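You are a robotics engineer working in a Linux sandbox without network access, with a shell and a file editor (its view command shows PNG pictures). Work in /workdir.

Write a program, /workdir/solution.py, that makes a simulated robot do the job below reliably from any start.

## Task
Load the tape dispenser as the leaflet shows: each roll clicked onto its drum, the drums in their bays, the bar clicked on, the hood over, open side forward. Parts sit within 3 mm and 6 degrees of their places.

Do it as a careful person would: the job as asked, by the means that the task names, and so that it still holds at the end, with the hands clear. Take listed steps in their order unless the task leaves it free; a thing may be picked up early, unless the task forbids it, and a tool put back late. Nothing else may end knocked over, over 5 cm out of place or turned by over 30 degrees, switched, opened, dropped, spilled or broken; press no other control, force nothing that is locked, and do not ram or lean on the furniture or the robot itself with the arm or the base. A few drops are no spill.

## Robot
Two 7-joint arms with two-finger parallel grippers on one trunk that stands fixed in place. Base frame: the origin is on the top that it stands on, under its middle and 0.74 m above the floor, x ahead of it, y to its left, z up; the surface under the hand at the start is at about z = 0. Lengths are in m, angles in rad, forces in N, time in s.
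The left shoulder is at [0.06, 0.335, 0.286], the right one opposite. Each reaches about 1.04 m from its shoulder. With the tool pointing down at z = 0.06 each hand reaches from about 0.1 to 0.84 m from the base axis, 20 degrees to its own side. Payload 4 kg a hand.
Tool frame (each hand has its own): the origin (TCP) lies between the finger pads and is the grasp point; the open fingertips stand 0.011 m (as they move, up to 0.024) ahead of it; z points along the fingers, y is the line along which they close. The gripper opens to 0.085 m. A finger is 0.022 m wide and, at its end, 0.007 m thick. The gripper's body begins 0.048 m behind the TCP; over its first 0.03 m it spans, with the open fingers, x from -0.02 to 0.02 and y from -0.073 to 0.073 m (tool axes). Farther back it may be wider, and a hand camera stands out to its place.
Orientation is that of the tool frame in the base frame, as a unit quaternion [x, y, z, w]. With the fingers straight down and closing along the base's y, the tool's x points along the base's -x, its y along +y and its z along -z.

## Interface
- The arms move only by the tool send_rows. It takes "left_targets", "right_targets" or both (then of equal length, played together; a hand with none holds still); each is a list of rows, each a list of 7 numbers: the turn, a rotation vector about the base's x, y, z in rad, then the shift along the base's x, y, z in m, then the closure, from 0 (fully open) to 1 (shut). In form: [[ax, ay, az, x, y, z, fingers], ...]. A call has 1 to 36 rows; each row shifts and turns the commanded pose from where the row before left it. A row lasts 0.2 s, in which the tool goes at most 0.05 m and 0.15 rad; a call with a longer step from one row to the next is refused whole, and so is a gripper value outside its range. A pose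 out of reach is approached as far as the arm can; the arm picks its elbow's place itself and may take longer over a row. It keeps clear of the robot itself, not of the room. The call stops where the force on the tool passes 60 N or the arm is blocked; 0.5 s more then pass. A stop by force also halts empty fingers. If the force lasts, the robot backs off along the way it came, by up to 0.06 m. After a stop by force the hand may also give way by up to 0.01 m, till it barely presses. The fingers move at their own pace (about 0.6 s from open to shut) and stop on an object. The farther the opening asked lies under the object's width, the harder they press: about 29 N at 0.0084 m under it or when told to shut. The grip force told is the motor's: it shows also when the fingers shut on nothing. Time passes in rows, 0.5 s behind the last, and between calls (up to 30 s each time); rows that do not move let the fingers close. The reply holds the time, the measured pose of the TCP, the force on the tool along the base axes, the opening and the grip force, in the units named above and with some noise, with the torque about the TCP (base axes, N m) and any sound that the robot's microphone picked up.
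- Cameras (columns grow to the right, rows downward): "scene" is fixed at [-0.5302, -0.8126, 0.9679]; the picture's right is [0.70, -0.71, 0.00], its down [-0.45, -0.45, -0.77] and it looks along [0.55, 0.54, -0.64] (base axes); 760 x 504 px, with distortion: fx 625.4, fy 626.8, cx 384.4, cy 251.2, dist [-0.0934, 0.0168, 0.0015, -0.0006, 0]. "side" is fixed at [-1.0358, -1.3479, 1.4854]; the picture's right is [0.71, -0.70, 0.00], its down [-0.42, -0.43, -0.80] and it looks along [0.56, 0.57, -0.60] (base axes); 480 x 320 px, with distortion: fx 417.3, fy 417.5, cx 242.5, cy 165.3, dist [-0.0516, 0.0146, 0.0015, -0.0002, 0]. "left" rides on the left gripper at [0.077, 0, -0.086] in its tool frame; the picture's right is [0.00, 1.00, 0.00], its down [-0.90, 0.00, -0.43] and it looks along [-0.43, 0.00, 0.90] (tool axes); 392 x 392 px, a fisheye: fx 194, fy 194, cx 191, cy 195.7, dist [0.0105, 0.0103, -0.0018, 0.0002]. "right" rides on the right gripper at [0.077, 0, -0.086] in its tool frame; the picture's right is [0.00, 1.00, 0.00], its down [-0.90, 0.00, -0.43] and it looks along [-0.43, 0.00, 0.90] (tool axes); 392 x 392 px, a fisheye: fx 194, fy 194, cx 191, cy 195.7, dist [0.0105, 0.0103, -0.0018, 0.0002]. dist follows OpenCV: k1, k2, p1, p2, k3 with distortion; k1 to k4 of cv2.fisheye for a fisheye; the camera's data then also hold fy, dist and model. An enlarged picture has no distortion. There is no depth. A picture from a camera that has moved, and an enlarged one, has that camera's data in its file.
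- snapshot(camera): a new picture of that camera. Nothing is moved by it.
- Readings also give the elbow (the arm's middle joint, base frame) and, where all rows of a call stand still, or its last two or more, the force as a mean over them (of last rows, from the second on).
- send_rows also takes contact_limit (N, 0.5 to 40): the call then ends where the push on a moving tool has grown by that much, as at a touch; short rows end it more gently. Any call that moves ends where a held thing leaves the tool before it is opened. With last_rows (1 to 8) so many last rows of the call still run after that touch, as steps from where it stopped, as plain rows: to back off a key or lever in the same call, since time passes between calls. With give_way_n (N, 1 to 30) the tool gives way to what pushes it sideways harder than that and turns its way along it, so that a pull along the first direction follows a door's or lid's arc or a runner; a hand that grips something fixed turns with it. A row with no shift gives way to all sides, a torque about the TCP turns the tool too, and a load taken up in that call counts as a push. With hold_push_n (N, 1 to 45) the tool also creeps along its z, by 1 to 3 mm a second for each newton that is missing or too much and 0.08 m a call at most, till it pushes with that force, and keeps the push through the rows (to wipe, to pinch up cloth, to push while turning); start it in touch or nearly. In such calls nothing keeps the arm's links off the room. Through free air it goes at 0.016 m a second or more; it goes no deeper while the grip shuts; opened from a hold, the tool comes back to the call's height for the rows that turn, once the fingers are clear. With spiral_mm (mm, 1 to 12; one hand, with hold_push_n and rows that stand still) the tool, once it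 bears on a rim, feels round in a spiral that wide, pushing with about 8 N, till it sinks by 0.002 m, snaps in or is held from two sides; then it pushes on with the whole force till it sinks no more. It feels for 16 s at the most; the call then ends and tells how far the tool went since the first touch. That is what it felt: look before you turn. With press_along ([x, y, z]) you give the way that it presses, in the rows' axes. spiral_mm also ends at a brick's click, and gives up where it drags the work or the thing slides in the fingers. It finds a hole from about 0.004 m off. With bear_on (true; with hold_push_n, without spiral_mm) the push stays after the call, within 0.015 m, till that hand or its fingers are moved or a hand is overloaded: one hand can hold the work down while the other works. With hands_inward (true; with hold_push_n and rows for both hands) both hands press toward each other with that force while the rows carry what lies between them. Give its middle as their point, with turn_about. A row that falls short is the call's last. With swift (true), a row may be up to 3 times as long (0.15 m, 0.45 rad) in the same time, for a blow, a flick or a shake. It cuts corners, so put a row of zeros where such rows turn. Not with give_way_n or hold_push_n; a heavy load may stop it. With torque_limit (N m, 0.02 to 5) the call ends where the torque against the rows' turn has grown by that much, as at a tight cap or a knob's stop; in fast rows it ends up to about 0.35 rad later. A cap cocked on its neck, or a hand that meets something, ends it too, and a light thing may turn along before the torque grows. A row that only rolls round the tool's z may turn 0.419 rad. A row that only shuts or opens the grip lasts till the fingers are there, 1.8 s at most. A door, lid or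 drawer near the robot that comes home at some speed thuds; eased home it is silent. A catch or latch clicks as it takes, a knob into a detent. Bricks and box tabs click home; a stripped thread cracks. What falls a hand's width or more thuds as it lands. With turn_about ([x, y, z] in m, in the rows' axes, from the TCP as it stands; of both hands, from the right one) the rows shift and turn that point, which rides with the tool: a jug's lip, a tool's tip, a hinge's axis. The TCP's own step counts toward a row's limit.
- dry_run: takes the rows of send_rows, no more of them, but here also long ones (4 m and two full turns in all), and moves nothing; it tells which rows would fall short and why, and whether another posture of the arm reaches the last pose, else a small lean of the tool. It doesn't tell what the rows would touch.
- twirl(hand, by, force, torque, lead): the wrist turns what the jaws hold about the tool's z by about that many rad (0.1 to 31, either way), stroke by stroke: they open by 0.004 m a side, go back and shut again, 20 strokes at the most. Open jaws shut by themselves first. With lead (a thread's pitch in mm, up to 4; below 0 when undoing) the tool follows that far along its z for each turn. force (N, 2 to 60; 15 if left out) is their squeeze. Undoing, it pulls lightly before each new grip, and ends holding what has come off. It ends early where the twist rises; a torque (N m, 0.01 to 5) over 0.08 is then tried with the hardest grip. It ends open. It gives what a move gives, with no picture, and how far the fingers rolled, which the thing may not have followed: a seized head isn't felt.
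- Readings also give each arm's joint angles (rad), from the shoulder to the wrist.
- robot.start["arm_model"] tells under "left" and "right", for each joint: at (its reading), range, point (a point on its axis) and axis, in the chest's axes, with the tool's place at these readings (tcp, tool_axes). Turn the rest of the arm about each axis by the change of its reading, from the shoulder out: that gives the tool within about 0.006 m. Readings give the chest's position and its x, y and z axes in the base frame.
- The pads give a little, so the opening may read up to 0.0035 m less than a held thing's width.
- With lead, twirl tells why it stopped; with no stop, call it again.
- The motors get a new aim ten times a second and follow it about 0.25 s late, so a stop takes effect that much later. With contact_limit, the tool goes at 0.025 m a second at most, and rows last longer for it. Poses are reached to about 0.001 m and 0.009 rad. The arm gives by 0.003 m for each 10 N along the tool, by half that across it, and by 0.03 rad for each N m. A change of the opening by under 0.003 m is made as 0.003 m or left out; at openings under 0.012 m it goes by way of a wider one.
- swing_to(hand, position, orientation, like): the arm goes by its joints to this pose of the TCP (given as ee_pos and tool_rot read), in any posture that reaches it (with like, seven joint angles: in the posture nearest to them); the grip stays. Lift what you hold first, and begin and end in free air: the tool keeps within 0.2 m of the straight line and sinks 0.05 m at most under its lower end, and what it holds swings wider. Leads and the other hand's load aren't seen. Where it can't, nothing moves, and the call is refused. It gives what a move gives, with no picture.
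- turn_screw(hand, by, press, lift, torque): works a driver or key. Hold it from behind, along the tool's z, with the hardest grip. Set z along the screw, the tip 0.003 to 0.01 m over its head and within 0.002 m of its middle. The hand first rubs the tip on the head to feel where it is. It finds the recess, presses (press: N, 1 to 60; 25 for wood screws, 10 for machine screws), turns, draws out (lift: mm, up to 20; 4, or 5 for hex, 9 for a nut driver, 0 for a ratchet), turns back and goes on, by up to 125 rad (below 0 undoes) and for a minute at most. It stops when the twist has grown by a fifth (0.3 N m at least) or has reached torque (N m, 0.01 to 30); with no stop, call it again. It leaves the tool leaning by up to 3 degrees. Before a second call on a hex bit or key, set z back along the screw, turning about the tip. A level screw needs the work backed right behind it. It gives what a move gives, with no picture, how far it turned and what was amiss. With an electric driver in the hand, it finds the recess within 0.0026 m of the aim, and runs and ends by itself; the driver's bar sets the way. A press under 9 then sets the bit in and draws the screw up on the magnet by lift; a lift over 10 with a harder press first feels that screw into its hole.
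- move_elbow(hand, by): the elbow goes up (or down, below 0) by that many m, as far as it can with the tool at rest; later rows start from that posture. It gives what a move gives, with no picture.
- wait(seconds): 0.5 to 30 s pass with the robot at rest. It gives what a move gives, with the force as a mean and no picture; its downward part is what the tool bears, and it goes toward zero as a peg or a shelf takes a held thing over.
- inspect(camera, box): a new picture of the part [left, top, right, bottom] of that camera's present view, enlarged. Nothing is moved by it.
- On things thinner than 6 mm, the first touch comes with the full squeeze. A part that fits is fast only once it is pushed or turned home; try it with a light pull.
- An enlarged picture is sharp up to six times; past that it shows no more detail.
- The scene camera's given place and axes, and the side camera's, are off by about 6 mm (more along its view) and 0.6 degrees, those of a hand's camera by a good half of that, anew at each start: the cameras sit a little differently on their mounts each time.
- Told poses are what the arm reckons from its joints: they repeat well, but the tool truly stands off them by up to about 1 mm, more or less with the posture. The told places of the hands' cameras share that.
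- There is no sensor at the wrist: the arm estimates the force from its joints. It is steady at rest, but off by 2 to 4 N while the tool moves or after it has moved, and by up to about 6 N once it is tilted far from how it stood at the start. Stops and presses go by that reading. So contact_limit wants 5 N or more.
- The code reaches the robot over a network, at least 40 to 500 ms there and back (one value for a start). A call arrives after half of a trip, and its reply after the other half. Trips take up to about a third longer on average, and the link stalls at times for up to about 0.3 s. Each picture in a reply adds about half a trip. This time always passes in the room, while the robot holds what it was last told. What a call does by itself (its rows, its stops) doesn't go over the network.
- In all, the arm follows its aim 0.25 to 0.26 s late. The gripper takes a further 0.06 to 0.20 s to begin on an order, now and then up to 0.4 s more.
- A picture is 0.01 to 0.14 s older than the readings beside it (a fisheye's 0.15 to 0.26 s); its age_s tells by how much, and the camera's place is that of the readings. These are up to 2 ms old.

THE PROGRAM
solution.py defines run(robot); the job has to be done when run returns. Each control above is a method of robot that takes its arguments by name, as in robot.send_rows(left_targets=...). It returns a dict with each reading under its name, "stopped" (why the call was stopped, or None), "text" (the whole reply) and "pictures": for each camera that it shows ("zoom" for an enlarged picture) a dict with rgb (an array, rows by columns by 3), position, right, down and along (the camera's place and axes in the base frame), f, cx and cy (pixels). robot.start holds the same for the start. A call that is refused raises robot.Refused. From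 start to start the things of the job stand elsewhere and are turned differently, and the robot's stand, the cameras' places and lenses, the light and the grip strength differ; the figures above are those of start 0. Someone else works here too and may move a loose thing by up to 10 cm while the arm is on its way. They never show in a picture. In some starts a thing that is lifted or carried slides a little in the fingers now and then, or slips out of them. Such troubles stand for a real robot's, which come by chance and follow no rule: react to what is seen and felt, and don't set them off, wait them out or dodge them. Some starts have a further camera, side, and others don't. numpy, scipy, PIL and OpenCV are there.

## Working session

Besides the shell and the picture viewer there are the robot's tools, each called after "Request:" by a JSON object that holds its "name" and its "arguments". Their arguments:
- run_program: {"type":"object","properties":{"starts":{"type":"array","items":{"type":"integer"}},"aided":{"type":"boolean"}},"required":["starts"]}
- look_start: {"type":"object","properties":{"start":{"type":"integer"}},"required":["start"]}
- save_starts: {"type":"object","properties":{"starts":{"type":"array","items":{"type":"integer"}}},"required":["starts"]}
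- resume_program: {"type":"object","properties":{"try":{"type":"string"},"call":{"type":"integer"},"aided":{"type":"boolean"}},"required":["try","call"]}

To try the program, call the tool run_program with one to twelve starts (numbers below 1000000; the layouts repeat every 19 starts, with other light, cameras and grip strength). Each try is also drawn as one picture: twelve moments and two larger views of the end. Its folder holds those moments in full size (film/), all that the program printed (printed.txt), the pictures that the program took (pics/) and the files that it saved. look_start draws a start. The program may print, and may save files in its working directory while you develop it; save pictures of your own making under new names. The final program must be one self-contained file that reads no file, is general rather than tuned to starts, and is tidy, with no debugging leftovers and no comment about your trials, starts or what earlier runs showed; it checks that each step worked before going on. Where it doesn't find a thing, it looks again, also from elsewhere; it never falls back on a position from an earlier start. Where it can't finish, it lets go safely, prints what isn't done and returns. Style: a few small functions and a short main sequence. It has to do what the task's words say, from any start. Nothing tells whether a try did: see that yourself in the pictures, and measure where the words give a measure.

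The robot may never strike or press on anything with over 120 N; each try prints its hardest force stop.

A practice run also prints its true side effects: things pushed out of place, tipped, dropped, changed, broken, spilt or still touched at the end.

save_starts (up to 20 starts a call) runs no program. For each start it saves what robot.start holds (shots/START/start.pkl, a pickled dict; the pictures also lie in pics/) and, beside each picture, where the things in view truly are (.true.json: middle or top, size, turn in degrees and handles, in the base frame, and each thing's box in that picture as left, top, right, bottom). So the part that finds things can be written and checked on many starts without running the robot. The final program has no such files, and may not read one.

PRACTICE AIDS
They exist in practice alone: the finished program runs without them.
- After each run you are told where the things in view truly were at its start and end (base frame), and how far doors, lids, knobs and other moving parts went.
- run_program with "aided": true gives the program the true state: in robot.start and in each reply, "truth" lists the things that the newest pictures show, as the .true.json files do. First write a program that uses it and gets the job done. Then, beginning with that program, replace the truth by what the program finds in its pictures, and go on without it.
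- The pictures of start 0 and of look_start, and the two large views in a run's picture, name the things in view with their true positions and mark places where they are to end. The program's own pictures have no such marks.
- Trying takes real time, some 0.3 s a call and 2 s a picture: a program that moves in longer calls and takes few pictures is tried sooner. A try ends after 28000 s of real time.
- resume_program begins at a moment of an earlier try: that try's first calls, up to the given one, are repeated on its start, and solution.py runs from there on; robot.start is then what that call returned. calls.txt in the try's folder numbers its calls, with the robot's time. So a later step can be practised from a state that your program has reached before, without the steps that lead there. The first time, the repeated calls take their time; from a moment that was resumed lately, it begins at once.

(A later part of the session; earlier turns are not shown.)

```bash
cd /workdir && ls && ls dev runs && wc -l dev/*.py && cat dev/base0.py && cat dev/kin0.py
```

```text
dev
mont.py
pics
runs
shots
solution.py
start0
truth.py
view
dev:
base0.py
e1.py
e2.py
e3.py
e4.py
e5.py
geofit.py
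kin0.py
m1.py
m14.npy
m14b.npy
m14r.npy
m2.py
m3.py
m4.py
m5.py
meas.py
shape0.py

runs:
002_start5
003_start12
004_start14
005_start5
006_start5
007_start0
007_start1
007_start10
007_start15
007_start18
007_start2
007_start3
007_start4
007_start6
007_start7
007_start8
007_start9
   57 dev/base0.py
   18 dev/e1.py
   25 dev/e2.py
   43 dev/e3.py
   52 dev/e4.py
   23 dev/e5.py
   44 dev/geofit.py
   38 dev/kin0.py
   25 dev/m1.py
   21 dev/m2.py
   41 dev/m3.py
   12 dev/m4.py
   10 dev/m5.py
   29 dev/meas.py
   51 dev/shape0.py
  489 total
import numpy as np, cv2, pickle, time
from scipy.spatial.transform import Rotation as Rot
def unit(v):
    v=np.asarray(v,float); return v/np.linalg.norm(v)
def down(yaw=np.pi, tilt=0.0):
    """tool x (camera side) points at `yaw`; tilt>0 leans the fingers toward the camera side"""
    x=np.array([np.cos(yaw),np.sin(yaw),0]); z=np.array([0,0,-1.]); y=np.cross(z,x)
    return Rot.from_rotvec(y*tilt).as_matrix()@np.column_stack([x,y,z])
class Bot:
    def __init__(s,robot):
        s.r=robot; s.st=dict(robot.start); s.grip={h:float(np.clip(1-s.st[h+'_gripper_width']/0.085,0,1)) for h in('left','right')}; s.shots=[]
    def upd(s,r):
        s.st.update(r); return r
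    def pose(s,h):
        return np.array(s.st[h+'_ee_pos']),Rot.from_quat(s.st[h+'_tool_rot']).as_matrix()
    def move(s,h,p=None,R=None,g=None,step=0.04,rstep=0.13,**kw):
        p0,R0=s.pose(h); p=p0 if p is None else np.array(p,float); R=R0 if R is None else R
        if g is not None: s.grip[h]=g
        d=p-p0; w=Rot.from_matrix(R@R0.T).as_rotvec()
        n=max(1,int(np.ceil(max(np.linalg.norm(d)/step,np.linalg.norm(w)/rstep))))
        rows=[list(map(float,[*(w/n),*(d/n),s.grip[h]]))]*n
        while rows:
            r=s.upd(s.r.send_rows(**{h+'_targets':rows[:36]},**kw)); rows=rows[36:]
            if r['stopped']: print('STOP',h,r['stopped']); break
        p1,R1=s.pose(h)
        e=np.linalg.norm(p1-p); a=Rot.from_matrix(R1@R.T).magnitude()
        if e>0.003 or a>0.02: print('off',h,np.round(p1-p,4),round(a,3),extra(r))
        return r
    def look(s,h,pt,rad,name,cam=None):
        cam=cam or h
        if cam in('left','right'):
            p,R=s.pose(cam); c=p+R@[0.077,0,-0.086]
            A=np.array([R@[0,1,0],R@[-0.9026,0,-0.4305],R@[-0.4305,0,0.9026]])
            v=A@(np.array(pt)-c); th=np.arctan2(np.hypot(*v[:2]),v[2]); P=s.r.start['pictures'].get(cam) or dict(f=194,cx=196,cy=196)
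            f=P['f']; u=np.array([P['cx'],P['cy']])+f*th*v[:2]/max(np.hypot(*v[:2]),1e-9); hw=f*rad/np.linalg.norm(v); W=H=392
        else:
            P=s.r.start['pictures'][cam]; v=np.array([P['right'],P['down'],P['along']])@(np.array(pt)-P['position'])
            r2=(v[0]**2+v[1]**2)/v[2]**2
            u=np.array([P['cx'],P['cy']])+P['f']*v[:2]/v[2]*(1+P['dist'][0]*r2); hw=P['f']*rad/v[2]; H,W=P['rgb'].shape[:2]
        box=[int(max(0,u[0]-hw)),int(max(0,u[1]-hw)),int(min(W,u[0]+hw)),int(min(H,u[1]+hw))]
        try: r=s.r.inspect(camera=cam,box=box)
        except s.r.Refused as e:
            print('refused',name,e); return
        s.keep(r['pictures']['zoom'],name,h,r); return r['pictures']['zoom']
    def snap(s,cam,name):
        r=s.r.snapshot(camera=cam); s.keep(r['pictures'][cam],name,cam,r); return r['pictures'][cam]
    def keep(s,P,name,h,r):
        cv2.imwrite(name+'.png',P['rgb'][:,:,::-1])
        d={k:v for k,v in P.items() if k!='rgb'}; d['name']=name; d['hand']=h; d['truth']=r.get('truth')
        if h in('left','right'): d['tool']=s.pose(h); d['width']=s.st[h+'_gripper_width']
        s.shots.append(d); pickle.dump(s.shots,open('shots.pkl','wb'))
    def thing(s,n):
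        for t in s.st['truth']+s.r.start['truth']:
            if n in t['name']: return np.array(t['centre']),np.radians(t['yaw'])
def extra(r):
    skip=('clock','left_','right_','chest')
    return ' | '.join(l for l in r['text'].split('\n') if not l.startswith(skip))
class Kin:
    def __init__(s,start,h):
        m=start['arm_model'][h]; C=np.array(start['chest axes']).T; c=np.array(start['chest position'])
        s.at=np.array(m['at']); s.lim=np.array(m['range']); s.pt=np.array(m['point'])@C.T+c
        ax=np.array(m['axis'])@C.T; s.ax=ax/np.linalg.norm(ax,axis=1,keepdims=True)
        s.tcp=C@m['tcp']+c; s.R0=Rot.from_matrix(C@np.array(m['tool_axes']).T).as_matrix()
    def fk(s,q):
        q=np.atleast_2d(q); n=len(q); R=np.tile(np.eye(3),(n,1,1)); t=np.zeros((n,3)); P=[];A=[]
        for i in range(7):
            P.append(R@s.pt[i]+t); A.append(R@s.ax[i])
            Ri=Rot.from_rotvec((q[:,i]-s.at[i])[:,None]*s.ax[i]).as_matrix()
            R=R@Ri; t=P[-1]-R@s.pt[i]
        return R@s.tcp+t,R@s.R0,np.stack(P,1),np.stack(A,1)
    def ik(s,p,R,q):
        p=np.atleast_2d(p); R=R.reshape(-1,3,3); q=np.array(np.broadcast_to(q,(len(p),7)))
        for it in range(60):
            p1,R1,P,A=s.fk(q)
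            e=np.hstack([p-p1,0.3*Rot.from_matrix(R@R1.transpose(0,2,1)).as_rotvec()])
            J=np.concatenate([np.cross(A,p1[:,None]-P),0.3*A],2).transpose(0,2,1)
            Ji=J.transpose(0,2,1)@np.linalg.inv(J@J.transpose(0,2,1)+1e-4*np.eye(6))
            b=np.zeros_like(q); b[:,2]=-0.3*q[:,2]*(it<45)
            dq=(Ji@(e-(J@b[...,None])[...,0])[...,None])[...,0]+b
            q+=dq*np.minimum(1,0.4/np.maximum(np.abs(dq).max(1,keepdims=True),1e-9))
            q[:,6]=(q[:,6]+np.pi)%(2*np.pi)-np.pi
            q[:,:6]=np.clip(q[:,:6],s.lim[:6,0]+0.02,s.lim[:6,1]-0.02)
        return q,(np.linalg.norm(e,axis=1)<1e-3)&(np.abs(q[:,6])<3.0)
def swing(b,h,p,R):
    K=Kin(b.r.start,h); q,ok=K.ik(p,R,b.r.start[h+'_joint angles'])
    if not ok[0]: print('noik',h,np.round(p,3),q.round(2)); return False
    t=b.st['clock']
    try: r=b.upd(b.r.swing_to(hand=h,position=list(map(float,p)),orientation=Rot.from_matrix(R).as_quat().tolist(),like=q[0].tolist()))
    except b.r.Refused as e: print('refused',h,np.round(p,3),q.round(2),e); return False
    print('swing',h,q[0].round(2),np.round(np.array(b.st[h+'_joint angles'])-q[0],2),np.round(b.pose(h)[0]-p,4),round(b.st['clock']-t,1),extra(r)); return True
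def campose(pt,az,el,dist,under=False):
    """tool pose whose camera sees pt from azimuth az, el off the vertical; fingers stay beyond/under the line of sight"""
    v=np.array([np.sin(el)*np.cos(az),np.sin(el)*np.sin(az),np.cos(el)]); c=np.array(pt)+dist*v
    R=down(az,-(el-np.radians(15)))
    return c-R@[0.077,0,-0.086],R
```

```bash
cd /workdir && cat dev/shape0.py && cat dev/geofit.py && cat dev/meas.py && cat dev/e5.py && cat truth.py mont.py
```

```text
import numpy as np, cv2
from scipy.spatial.transform import Rotation as Rot
from scipy.ndimage import map_coordinates
def frame(p=(0,0,0),turn=(0,0,0)):
    T=np.eye(4); T[:3,:3]=Rot.from_rotvec(turn).as_matrix(); T[:3,3]=p; return T
def carry(T,P): return P@T[:3,:3].T+T[:3,3]
def prism(outline,z0,z1,T=np.eye(4),counts=None,step=0.003,solid=True):
    a=np.array(outline,float); b=np.roll(a,-1,0); d=b-a; L=np.linalg.norm(d,axis=1); 
    if np.sum(a[:,0]*b[:,1]-a[:,1]*b[:,0])<0: return prism(a[::-1],z0,z1,T,counts,step,solid)
    t=np.c_[d/L[:,None],0*L]; n=np.c_[t[:,1],-t[:,0],0*L]; up=np.array([0,0,1.]); E=[]
    def cnt(l):
        key=len(CN[0]) if CN[1] is None else CN[1]
        if CN[1] is None: CN[0].append(max(1,round(l/step))); return CN[0][-1]
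        CN[1]+=1; return CN[0][key]
    for i in range(len(a)):
        for p,q,n1,n2 in ((np.r_[a[i],z0],np.r_[b[i],z0],n[i],-up),(np.r_[a[i],z1],np.r_[b[i],z1],n[i],up),(np.r_[a[i],z0],np.r_[a[i],z1],n[i],n[i-1])):
            l=np.linalg.norm(q-p); k=cnt(l) if l>0 else 0
            for s in (np.arange(k)+0.5)/max(k,1): E.append([p+s*(q-p),(q-p)/l,n1,n2])
    E=np.array(E)@T[:3,:3].T; E[:,0]+=T[:3,3]
    N=np.vstack([n,-up,up]); D=np.r_[np.sum(n[:,:2]*a,1),-z0,z1]; N=N@T[:3,:3].T
    return E,(np.c_[N,D+N@T[:3,3]] if solid else None)
CN=[[],None]
def box(x0,x1,y0,y1,z0,z1,T=np.eye(4),**k): return prism([(x0,y0),(x1,y0),(x1,y1),(x0,y1)],z0,z1,T,**k)
def cyl(x,y,r,z0,z1,n=24,T=np.eye(4),**k):
    a=np.arange(n)*2*np.pi/n; r=r*2/(1+np.cos(np.pi/n)); return prism(np.c_[x+r*np.cos(a),y+r*np.sin(a)],z0,z1,T,**k)
def inside(S,P,m=0): return np.any([np.all(P@s[:,:3].T-s[:,3]<m,1) for s in S],0)
def hidden(S,P,c):
    out=np.zeros(len(P),bool)
    for s in S:
        a=P@s[:,:3].T-s[:,3]+3e-4; b=(c-P)@s[:,:3].T; t=-a/np.where(abs(b)<1e-12,1e-12,b)
        out|=np.maximum(np.where(b<0,t,-1).max(1),0)<np.minimum(np.where(b>=0,t,2).min(1),1)
    return out
def real(E,S):
    p,_,n1,n2=E.transpose(1,0,2); e=4e-4
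    return sum(inside(S,p+e*(i*n1+j*n2)).astype(int) for i,j in((1,-1),(1,1),(-1,1)))%2==0
def shown(E,S,c):
    p,_,n1,n2=E.transpose(1,0,2); v=c-p
    sharp=np.sum(n1*n2,1)<0.9; ok=sharp|(np.sum(n1*v,1)*np.sum(n2*v,1)<0)
    ok[ok]=~hidden(S,p[ok],c); return ok
def field(rgb,sig=1.0):
    I=cv2.GaussianBlur(np.log(rgb.astype(np.float32)+25),(0,0),sig)
    gx=cv2.Sobel(I,-1,1,0)/8; gy=cv2.Sobel(I,-1,0,1)/8
    J=np.dstack([(gx*gx).sum(2),(gy*gy).sum(2),(gx*gy).sum(2)]); return J,np.median(J[...,0]+J[...,1])
def match(J,g0,uv,n,L):
    s=np.arange(-L,L+.01,0.5); Q=(uv[:,None]+s[None,:,None]*n[:,None]).astype(np.float32)
    j=cv2.remap(J,Q[...,0],Q[...,1],cv2.INTER_CUBIC)
    r=(j[...,0]-j[...,1])*(n[:,:1]**2-n[:,1:]**2)+4*j[...,2]*n[:,:1]*n[:,1:]
    m=r[:,1:-1]; q=m/(j[:,1:-1,0]+j[:,1:-1,1]+6*g0)*(m>=r[:,:-2])*(m>r[:,2:])
    k=np.argmax(q*np.exp(-0.7*(s[1:-1]/L)**2)*np.maximum(m,1e-12)**0.15,1); i=np.arange(len(k))
    a,b,c=r[i,k],r[i,k+1],r[i,k+2]; off=s[k+1]+0.25*(a-c)/np.minimum(a-2*b+c,-1e-12)
    return np.clip(off,-L,L),np.clip(q[i,k],0,1)
from meas import *
from shape0 import *
import shape0
def geofit(build,g0,fixed,pose0,shots,m,free_m=False,Ls=(10,6,4,3,3,2.5),out='../view/a.png',clear=False,show=None,posefree=(0,1,5)):
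    names=[k for k in g0 if k not in fixed]; g=dict(g0)
    CN[0]=[];CN[1]=None; parts=build(g); S=[p[1] for p in parts if p[1] is not None]
    keep=real(np.concatenate([p[0] for p in parts]),S)
    def E_of(g):
        CN[1]=0; parts=build(g); return np.concatenate([p[0] for p in parts])[keep],[p[1] for p in parts if p[1] is not None]
    F=[field(s['rgb']) for s in shots]; pose=np.array(pose0,float); m=m.copy()
    keys=sorted({tuple(np.round(s['position'],3)) for s in shots}); dv=np.zeros((len(keys),3)); vi=[keys.index(tuple(np.round(s['position'],3))) for s in shots]
    for it,L in enumerate(Ls):
        E,S=E_of(g); dE=[]
        if clear: S=S[-1:]
        for k in names:
            g2=dict(g); g2[k]+=0.01; dE.append((E_of(g2)[0][:,0]-E[:,0])/0.01)
        T=frame(pose[:3],pose[3:]); A=[];B=[];W=[];vis=[]
        for s,(J,gn),v in zip(shots,F,vi):
            c,_=cam(s,m); ok=shown(E,S,carry(np.linalg.inv(T),c)); P=carry(T,E[:,0])+dv[v]; uv=proj(s,P,m)
            ok&=np.all((uv>5)&(uv<386),1); P=P[ok]; uv=uv[ok]; t=proj(s,P+1e-4*E[ok,1]@T[:3,:3].T,m)-uv; t/=np.linalg.norm(t,axis=1,keepdims=True); n=np.c_[-t[:,1],t[:,0]]
            px=s['f']/np.linalg.norm(c-pose[:3])/1000
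            off,q=match(J,gn,uv,n,L); f=lambda P,m=m: np.sum((proj(s,P,m)-uv)*n,1)/px
            cols=[f(P+0.01*d[ok]@T[:3,:3].T)/0.01 for d in dE]
            for i in range(6):
                p2=pose.copy(); p2[i]+=1e-5; cols.append(f(carry(frame(p2[:3],p2[3:]),E[ok,0])+dv[v])/1e-2*(i in posefree))
            for i in range(6): cols.append(f(P,m+1e-5*np.eye(6)[i])/1e-2*free_m)
            for j in range(len(keys)):
                for i in range(3): cols.append(f(P+1e-5*np.eye(3)[i])/1e-2*(j==v))
            A.append(np.array(cols).T); B.append(off/px); W.append(q**2); vis.append((uv,q,off))
        A=np.vstack(A);B=np.concatenate(B);W=np.concatenate(W); x=np.zeros(A.shape[1])
        pr=np.r_[np.full(len(names),0.05 if it>0 else 1e4),np.full(12,1e-3),np.full(3*len(keys),60)]; x0=np.r_[np.zeros(len(names)+12),-dv.ravel()*1000]
        for _ in range(8):
            w=W/(1+((B-A@x)/max(0.25,L*0.06))**2); x=np.linalg.solve(A.T@(A*w[:,None])+np.diag(pr),A.T@(w*B)+pr*x0)
        for k,d in zip(names,x): g[k]+=d
        x=x[len(names):]/1000; pose+=x[:6]; m+=x[6:12]; dv+=x[12:].reshape(-1,3)
    print({k:round(float(g[k]),2) for k in names}); print('pose',pose.round(4),np.degrees(pose[5]).round(2),'m',m.round(4),'dv',(dv*1000).round(2).tolist(),'score',np.mean(W>0.25).round(2))
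    ims=[]
    for i in (show or range(len(shots))):
        s=shots[i]; uv,q,off=vis[i]; im=cv2.resize(s['rgb'][:,:,::-1],None,fx=1.3,fy=1.3,interpolation=cv2.INTER_CUBIC)
        for u,qq,o in zip(uv,q,off): cv2.circle(im,tuple(np.round(((u+.5)*1.3-.5)*16).astype(int)),14,(0,255,0) if qq>.5 and abs(o)<1.2 else (255,0,255),-1,cv2.LINE_AA,4)
        ims.append(im)
    while len(ims)%3: ims.append(ims[0]*0)
    cv2.imwrite(out,np.vstack([np.hstack(ims[i:i+3]) for i in range(0,len(ims),3)]))
    return g,pose,m
import numpy as np, cv2, pickle
from scipy.spatial.transform import Rotation as Rot
from scipy.optimize import least_squares
def load(run):
    S=pickle.load(open(f'/workdir/runs/{run}/shots.pkl','rb'))
    for s in S: s['rgb']=cv2.imread(f"/workdir/runs/{run}/{s['name']}.png")[:,:,::-1].copy()
    return {s['name']:s for s in S}
def cam(s,m=np.zeros(6)):
    A=np.column_stack([s['right'],s['down'],s['along']]); A=Rot.from_matrix(A).as_matrix()
    return s['position']+A@m[:3],A@Rot.from_rotvec(m[3:6]).as_matrix()
def proj(s,P,m=np.zeros(6)):
    c,A=cam(s,m); v=(P-c)@A
    return v[...,:2]/v[...,2:]*s['f']+[s['cx'],s['cy']]
def ortho(s,o,ex,ey,xr,yr,res,m):
    X,Y=np.meshgrid(np.arange(xr[0],xr[1],res),np.arange(yr[1],yr[0],-res))
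    uv=proj(s,o+X[...,None]*ex+Y[...,None]*ey,m).astype(np.float32)
    return cv2.remap(s['rgb'],uv[...,0],uv[...,1],cv2.INTER_CUBIC)
def grid(im,xr,yr,res,st=0.01):
    im=np.ascontiguousarray(im[:,:,::-1]).copy(); o=im.copy()
    for x in np.arange(np.ceil(xr[0]/st),xr[1]/st):
        u=int(round((x*st-xr[0])/res)); cv2.line(im,(u,0),(u,im.shape[0]),(255,255,255),1)
    for y in np.arange(np.ceil(yr[0]/st),yr[1]/st):
        v=int(round((yr[1]-y*st)/res)); cv2.line(im,(0,v),(im.shape[1],v),(255,255,255),1)
    im=cv2.addWeighted(im,0.2,o,0.8,0)
    for x in np.arange(np.ceil(xr[0]/st),xr[1]/st):
        u=int(round((x*st-xr[0])/res)); cv2.putText(im,f'{x*st*1000:.0f}',(u-8,12),0,0.35,(0,255,255),1)
    for y in np.arange(np.ceil(yr[0]/st),yr[1]/st):
        v=int(round((yr[1]-y*st)/res)); cv2.putText(im,f'{y*st*1000:.0f}',(0,v+4),0,0.35,(0,255,255),1)
    return im
def run(robot):
    b=Bot(robot); H=('left','right'); out=[]
    def state(): return {h:(b.st[h+'_joint angles'],b.st[h+'_gripper_width'],b.st[h+'_ee_pos'],b.st[h+'_tool_rot']) for h in H}
    for c,P in robot.start['pictures'].items(): out.append((c,P,state(),'start'))
    b.upd(robot.send_rows(**{h+'_targets':[[0,0,0,0,0,(0.42-b.pose(h)[0][2])/4,0]]*4 for h in H}))
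    for k in(1,0,-1):
        rows={}
        for h in H:
            K=Kin(robot.start,h); q=np.array(b.st[h+'_joint angles']); ax=K.fk(q)[3][0,6]
            s=np.sign(robot.start[h+'_joint angles'][6]); rows[h+'_targets']=[[*map(float,ax*(k*s*2.1-q[6])/8),0,0,0,0]]*8
        r=b.upd(robot.send_rows(**rows)); print(r['stopped'],extra(r)[-60:],b.st['left_joint angles'],b.st['right_joint angles'])
        for h in H: out.append((h,robot.snapshot(camera=h)['pictures'][h],state(),'survey'))
    T={t['name']:t for t in robot.start['truth']+robot.snapshot(camera='scene')['truth']+robot.snapshot(camera='left')['truth']+robot.snapshot(camera='right')['truth']}
    for n,t in T.items():
        if 'carton' in n or 'leaflet' in n: continue
        c=np.array(t['centre']); best=[]
        for h in H:
            p,R=b.pose(h); v=unit(R.T@(c-p)-[0.077,0,-0.086]); 
            if v@[-0.4305,0,0.9026]>0.6 and v[0]>-0.5: best.append((np.linalg.norm(c-p),h))
        if best:
            h=min(best)[1]; P=b.look(h,c,max(t['size'])*0.6+0.015,'z')
            if P: out.append((h,P,state(),n))
    pickle.dump(dict(views=out,truth=T,start={k:v for k,v in robot.start.items() if k!='pictures'}),open('survey.pkl','wb'))
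import json,glob
def truth(s):
    T={}
    for f in glob.glob(f'/workdir/shots/{s}/pics/*.true.json'):
        for t in json.load(open(f))['things']:
            T[t['name']]=t
    return T
import sys,cv2,numpy as np
def mont(files,out,cols=2,scale=1.0,label=True):
    ims=[cv2.imread(f) if isinstance(f,str) else f for f in files]
    ims=[cv2.resize(i,None,fx=scale,fy=scale,interpolation=cv2.INTER_CUBIC if scale>1 else cv2.INTER_AREA) for i in ims]
    h=max(i.shape[0] for i in ims); w=max(i.shape[1] for i in ims)
    rows=(len(ims)+cols-1)//cols
    M=np.zeros((h*rows,w*cols,3),np.uint8)
    for k,i in enumerate(ims):
        i=i.copy()
        if label and isinstance(files[k],str): cv2.putText(i,files[k].split('/')[-1][:-4],(3,14),0,0.5,(0,255,255),1)
        M[k//cols*h:k//cols*h+i.shape[0],k%cols*w:k%cols*w+i.shape[1]]=i
    cv2.imwrite(out,M)
if __name__=='__main__':
    mont(sys.argv[4:],sys.argv[1],int(sys.argv[2]),float(sys.argv[3]))
```

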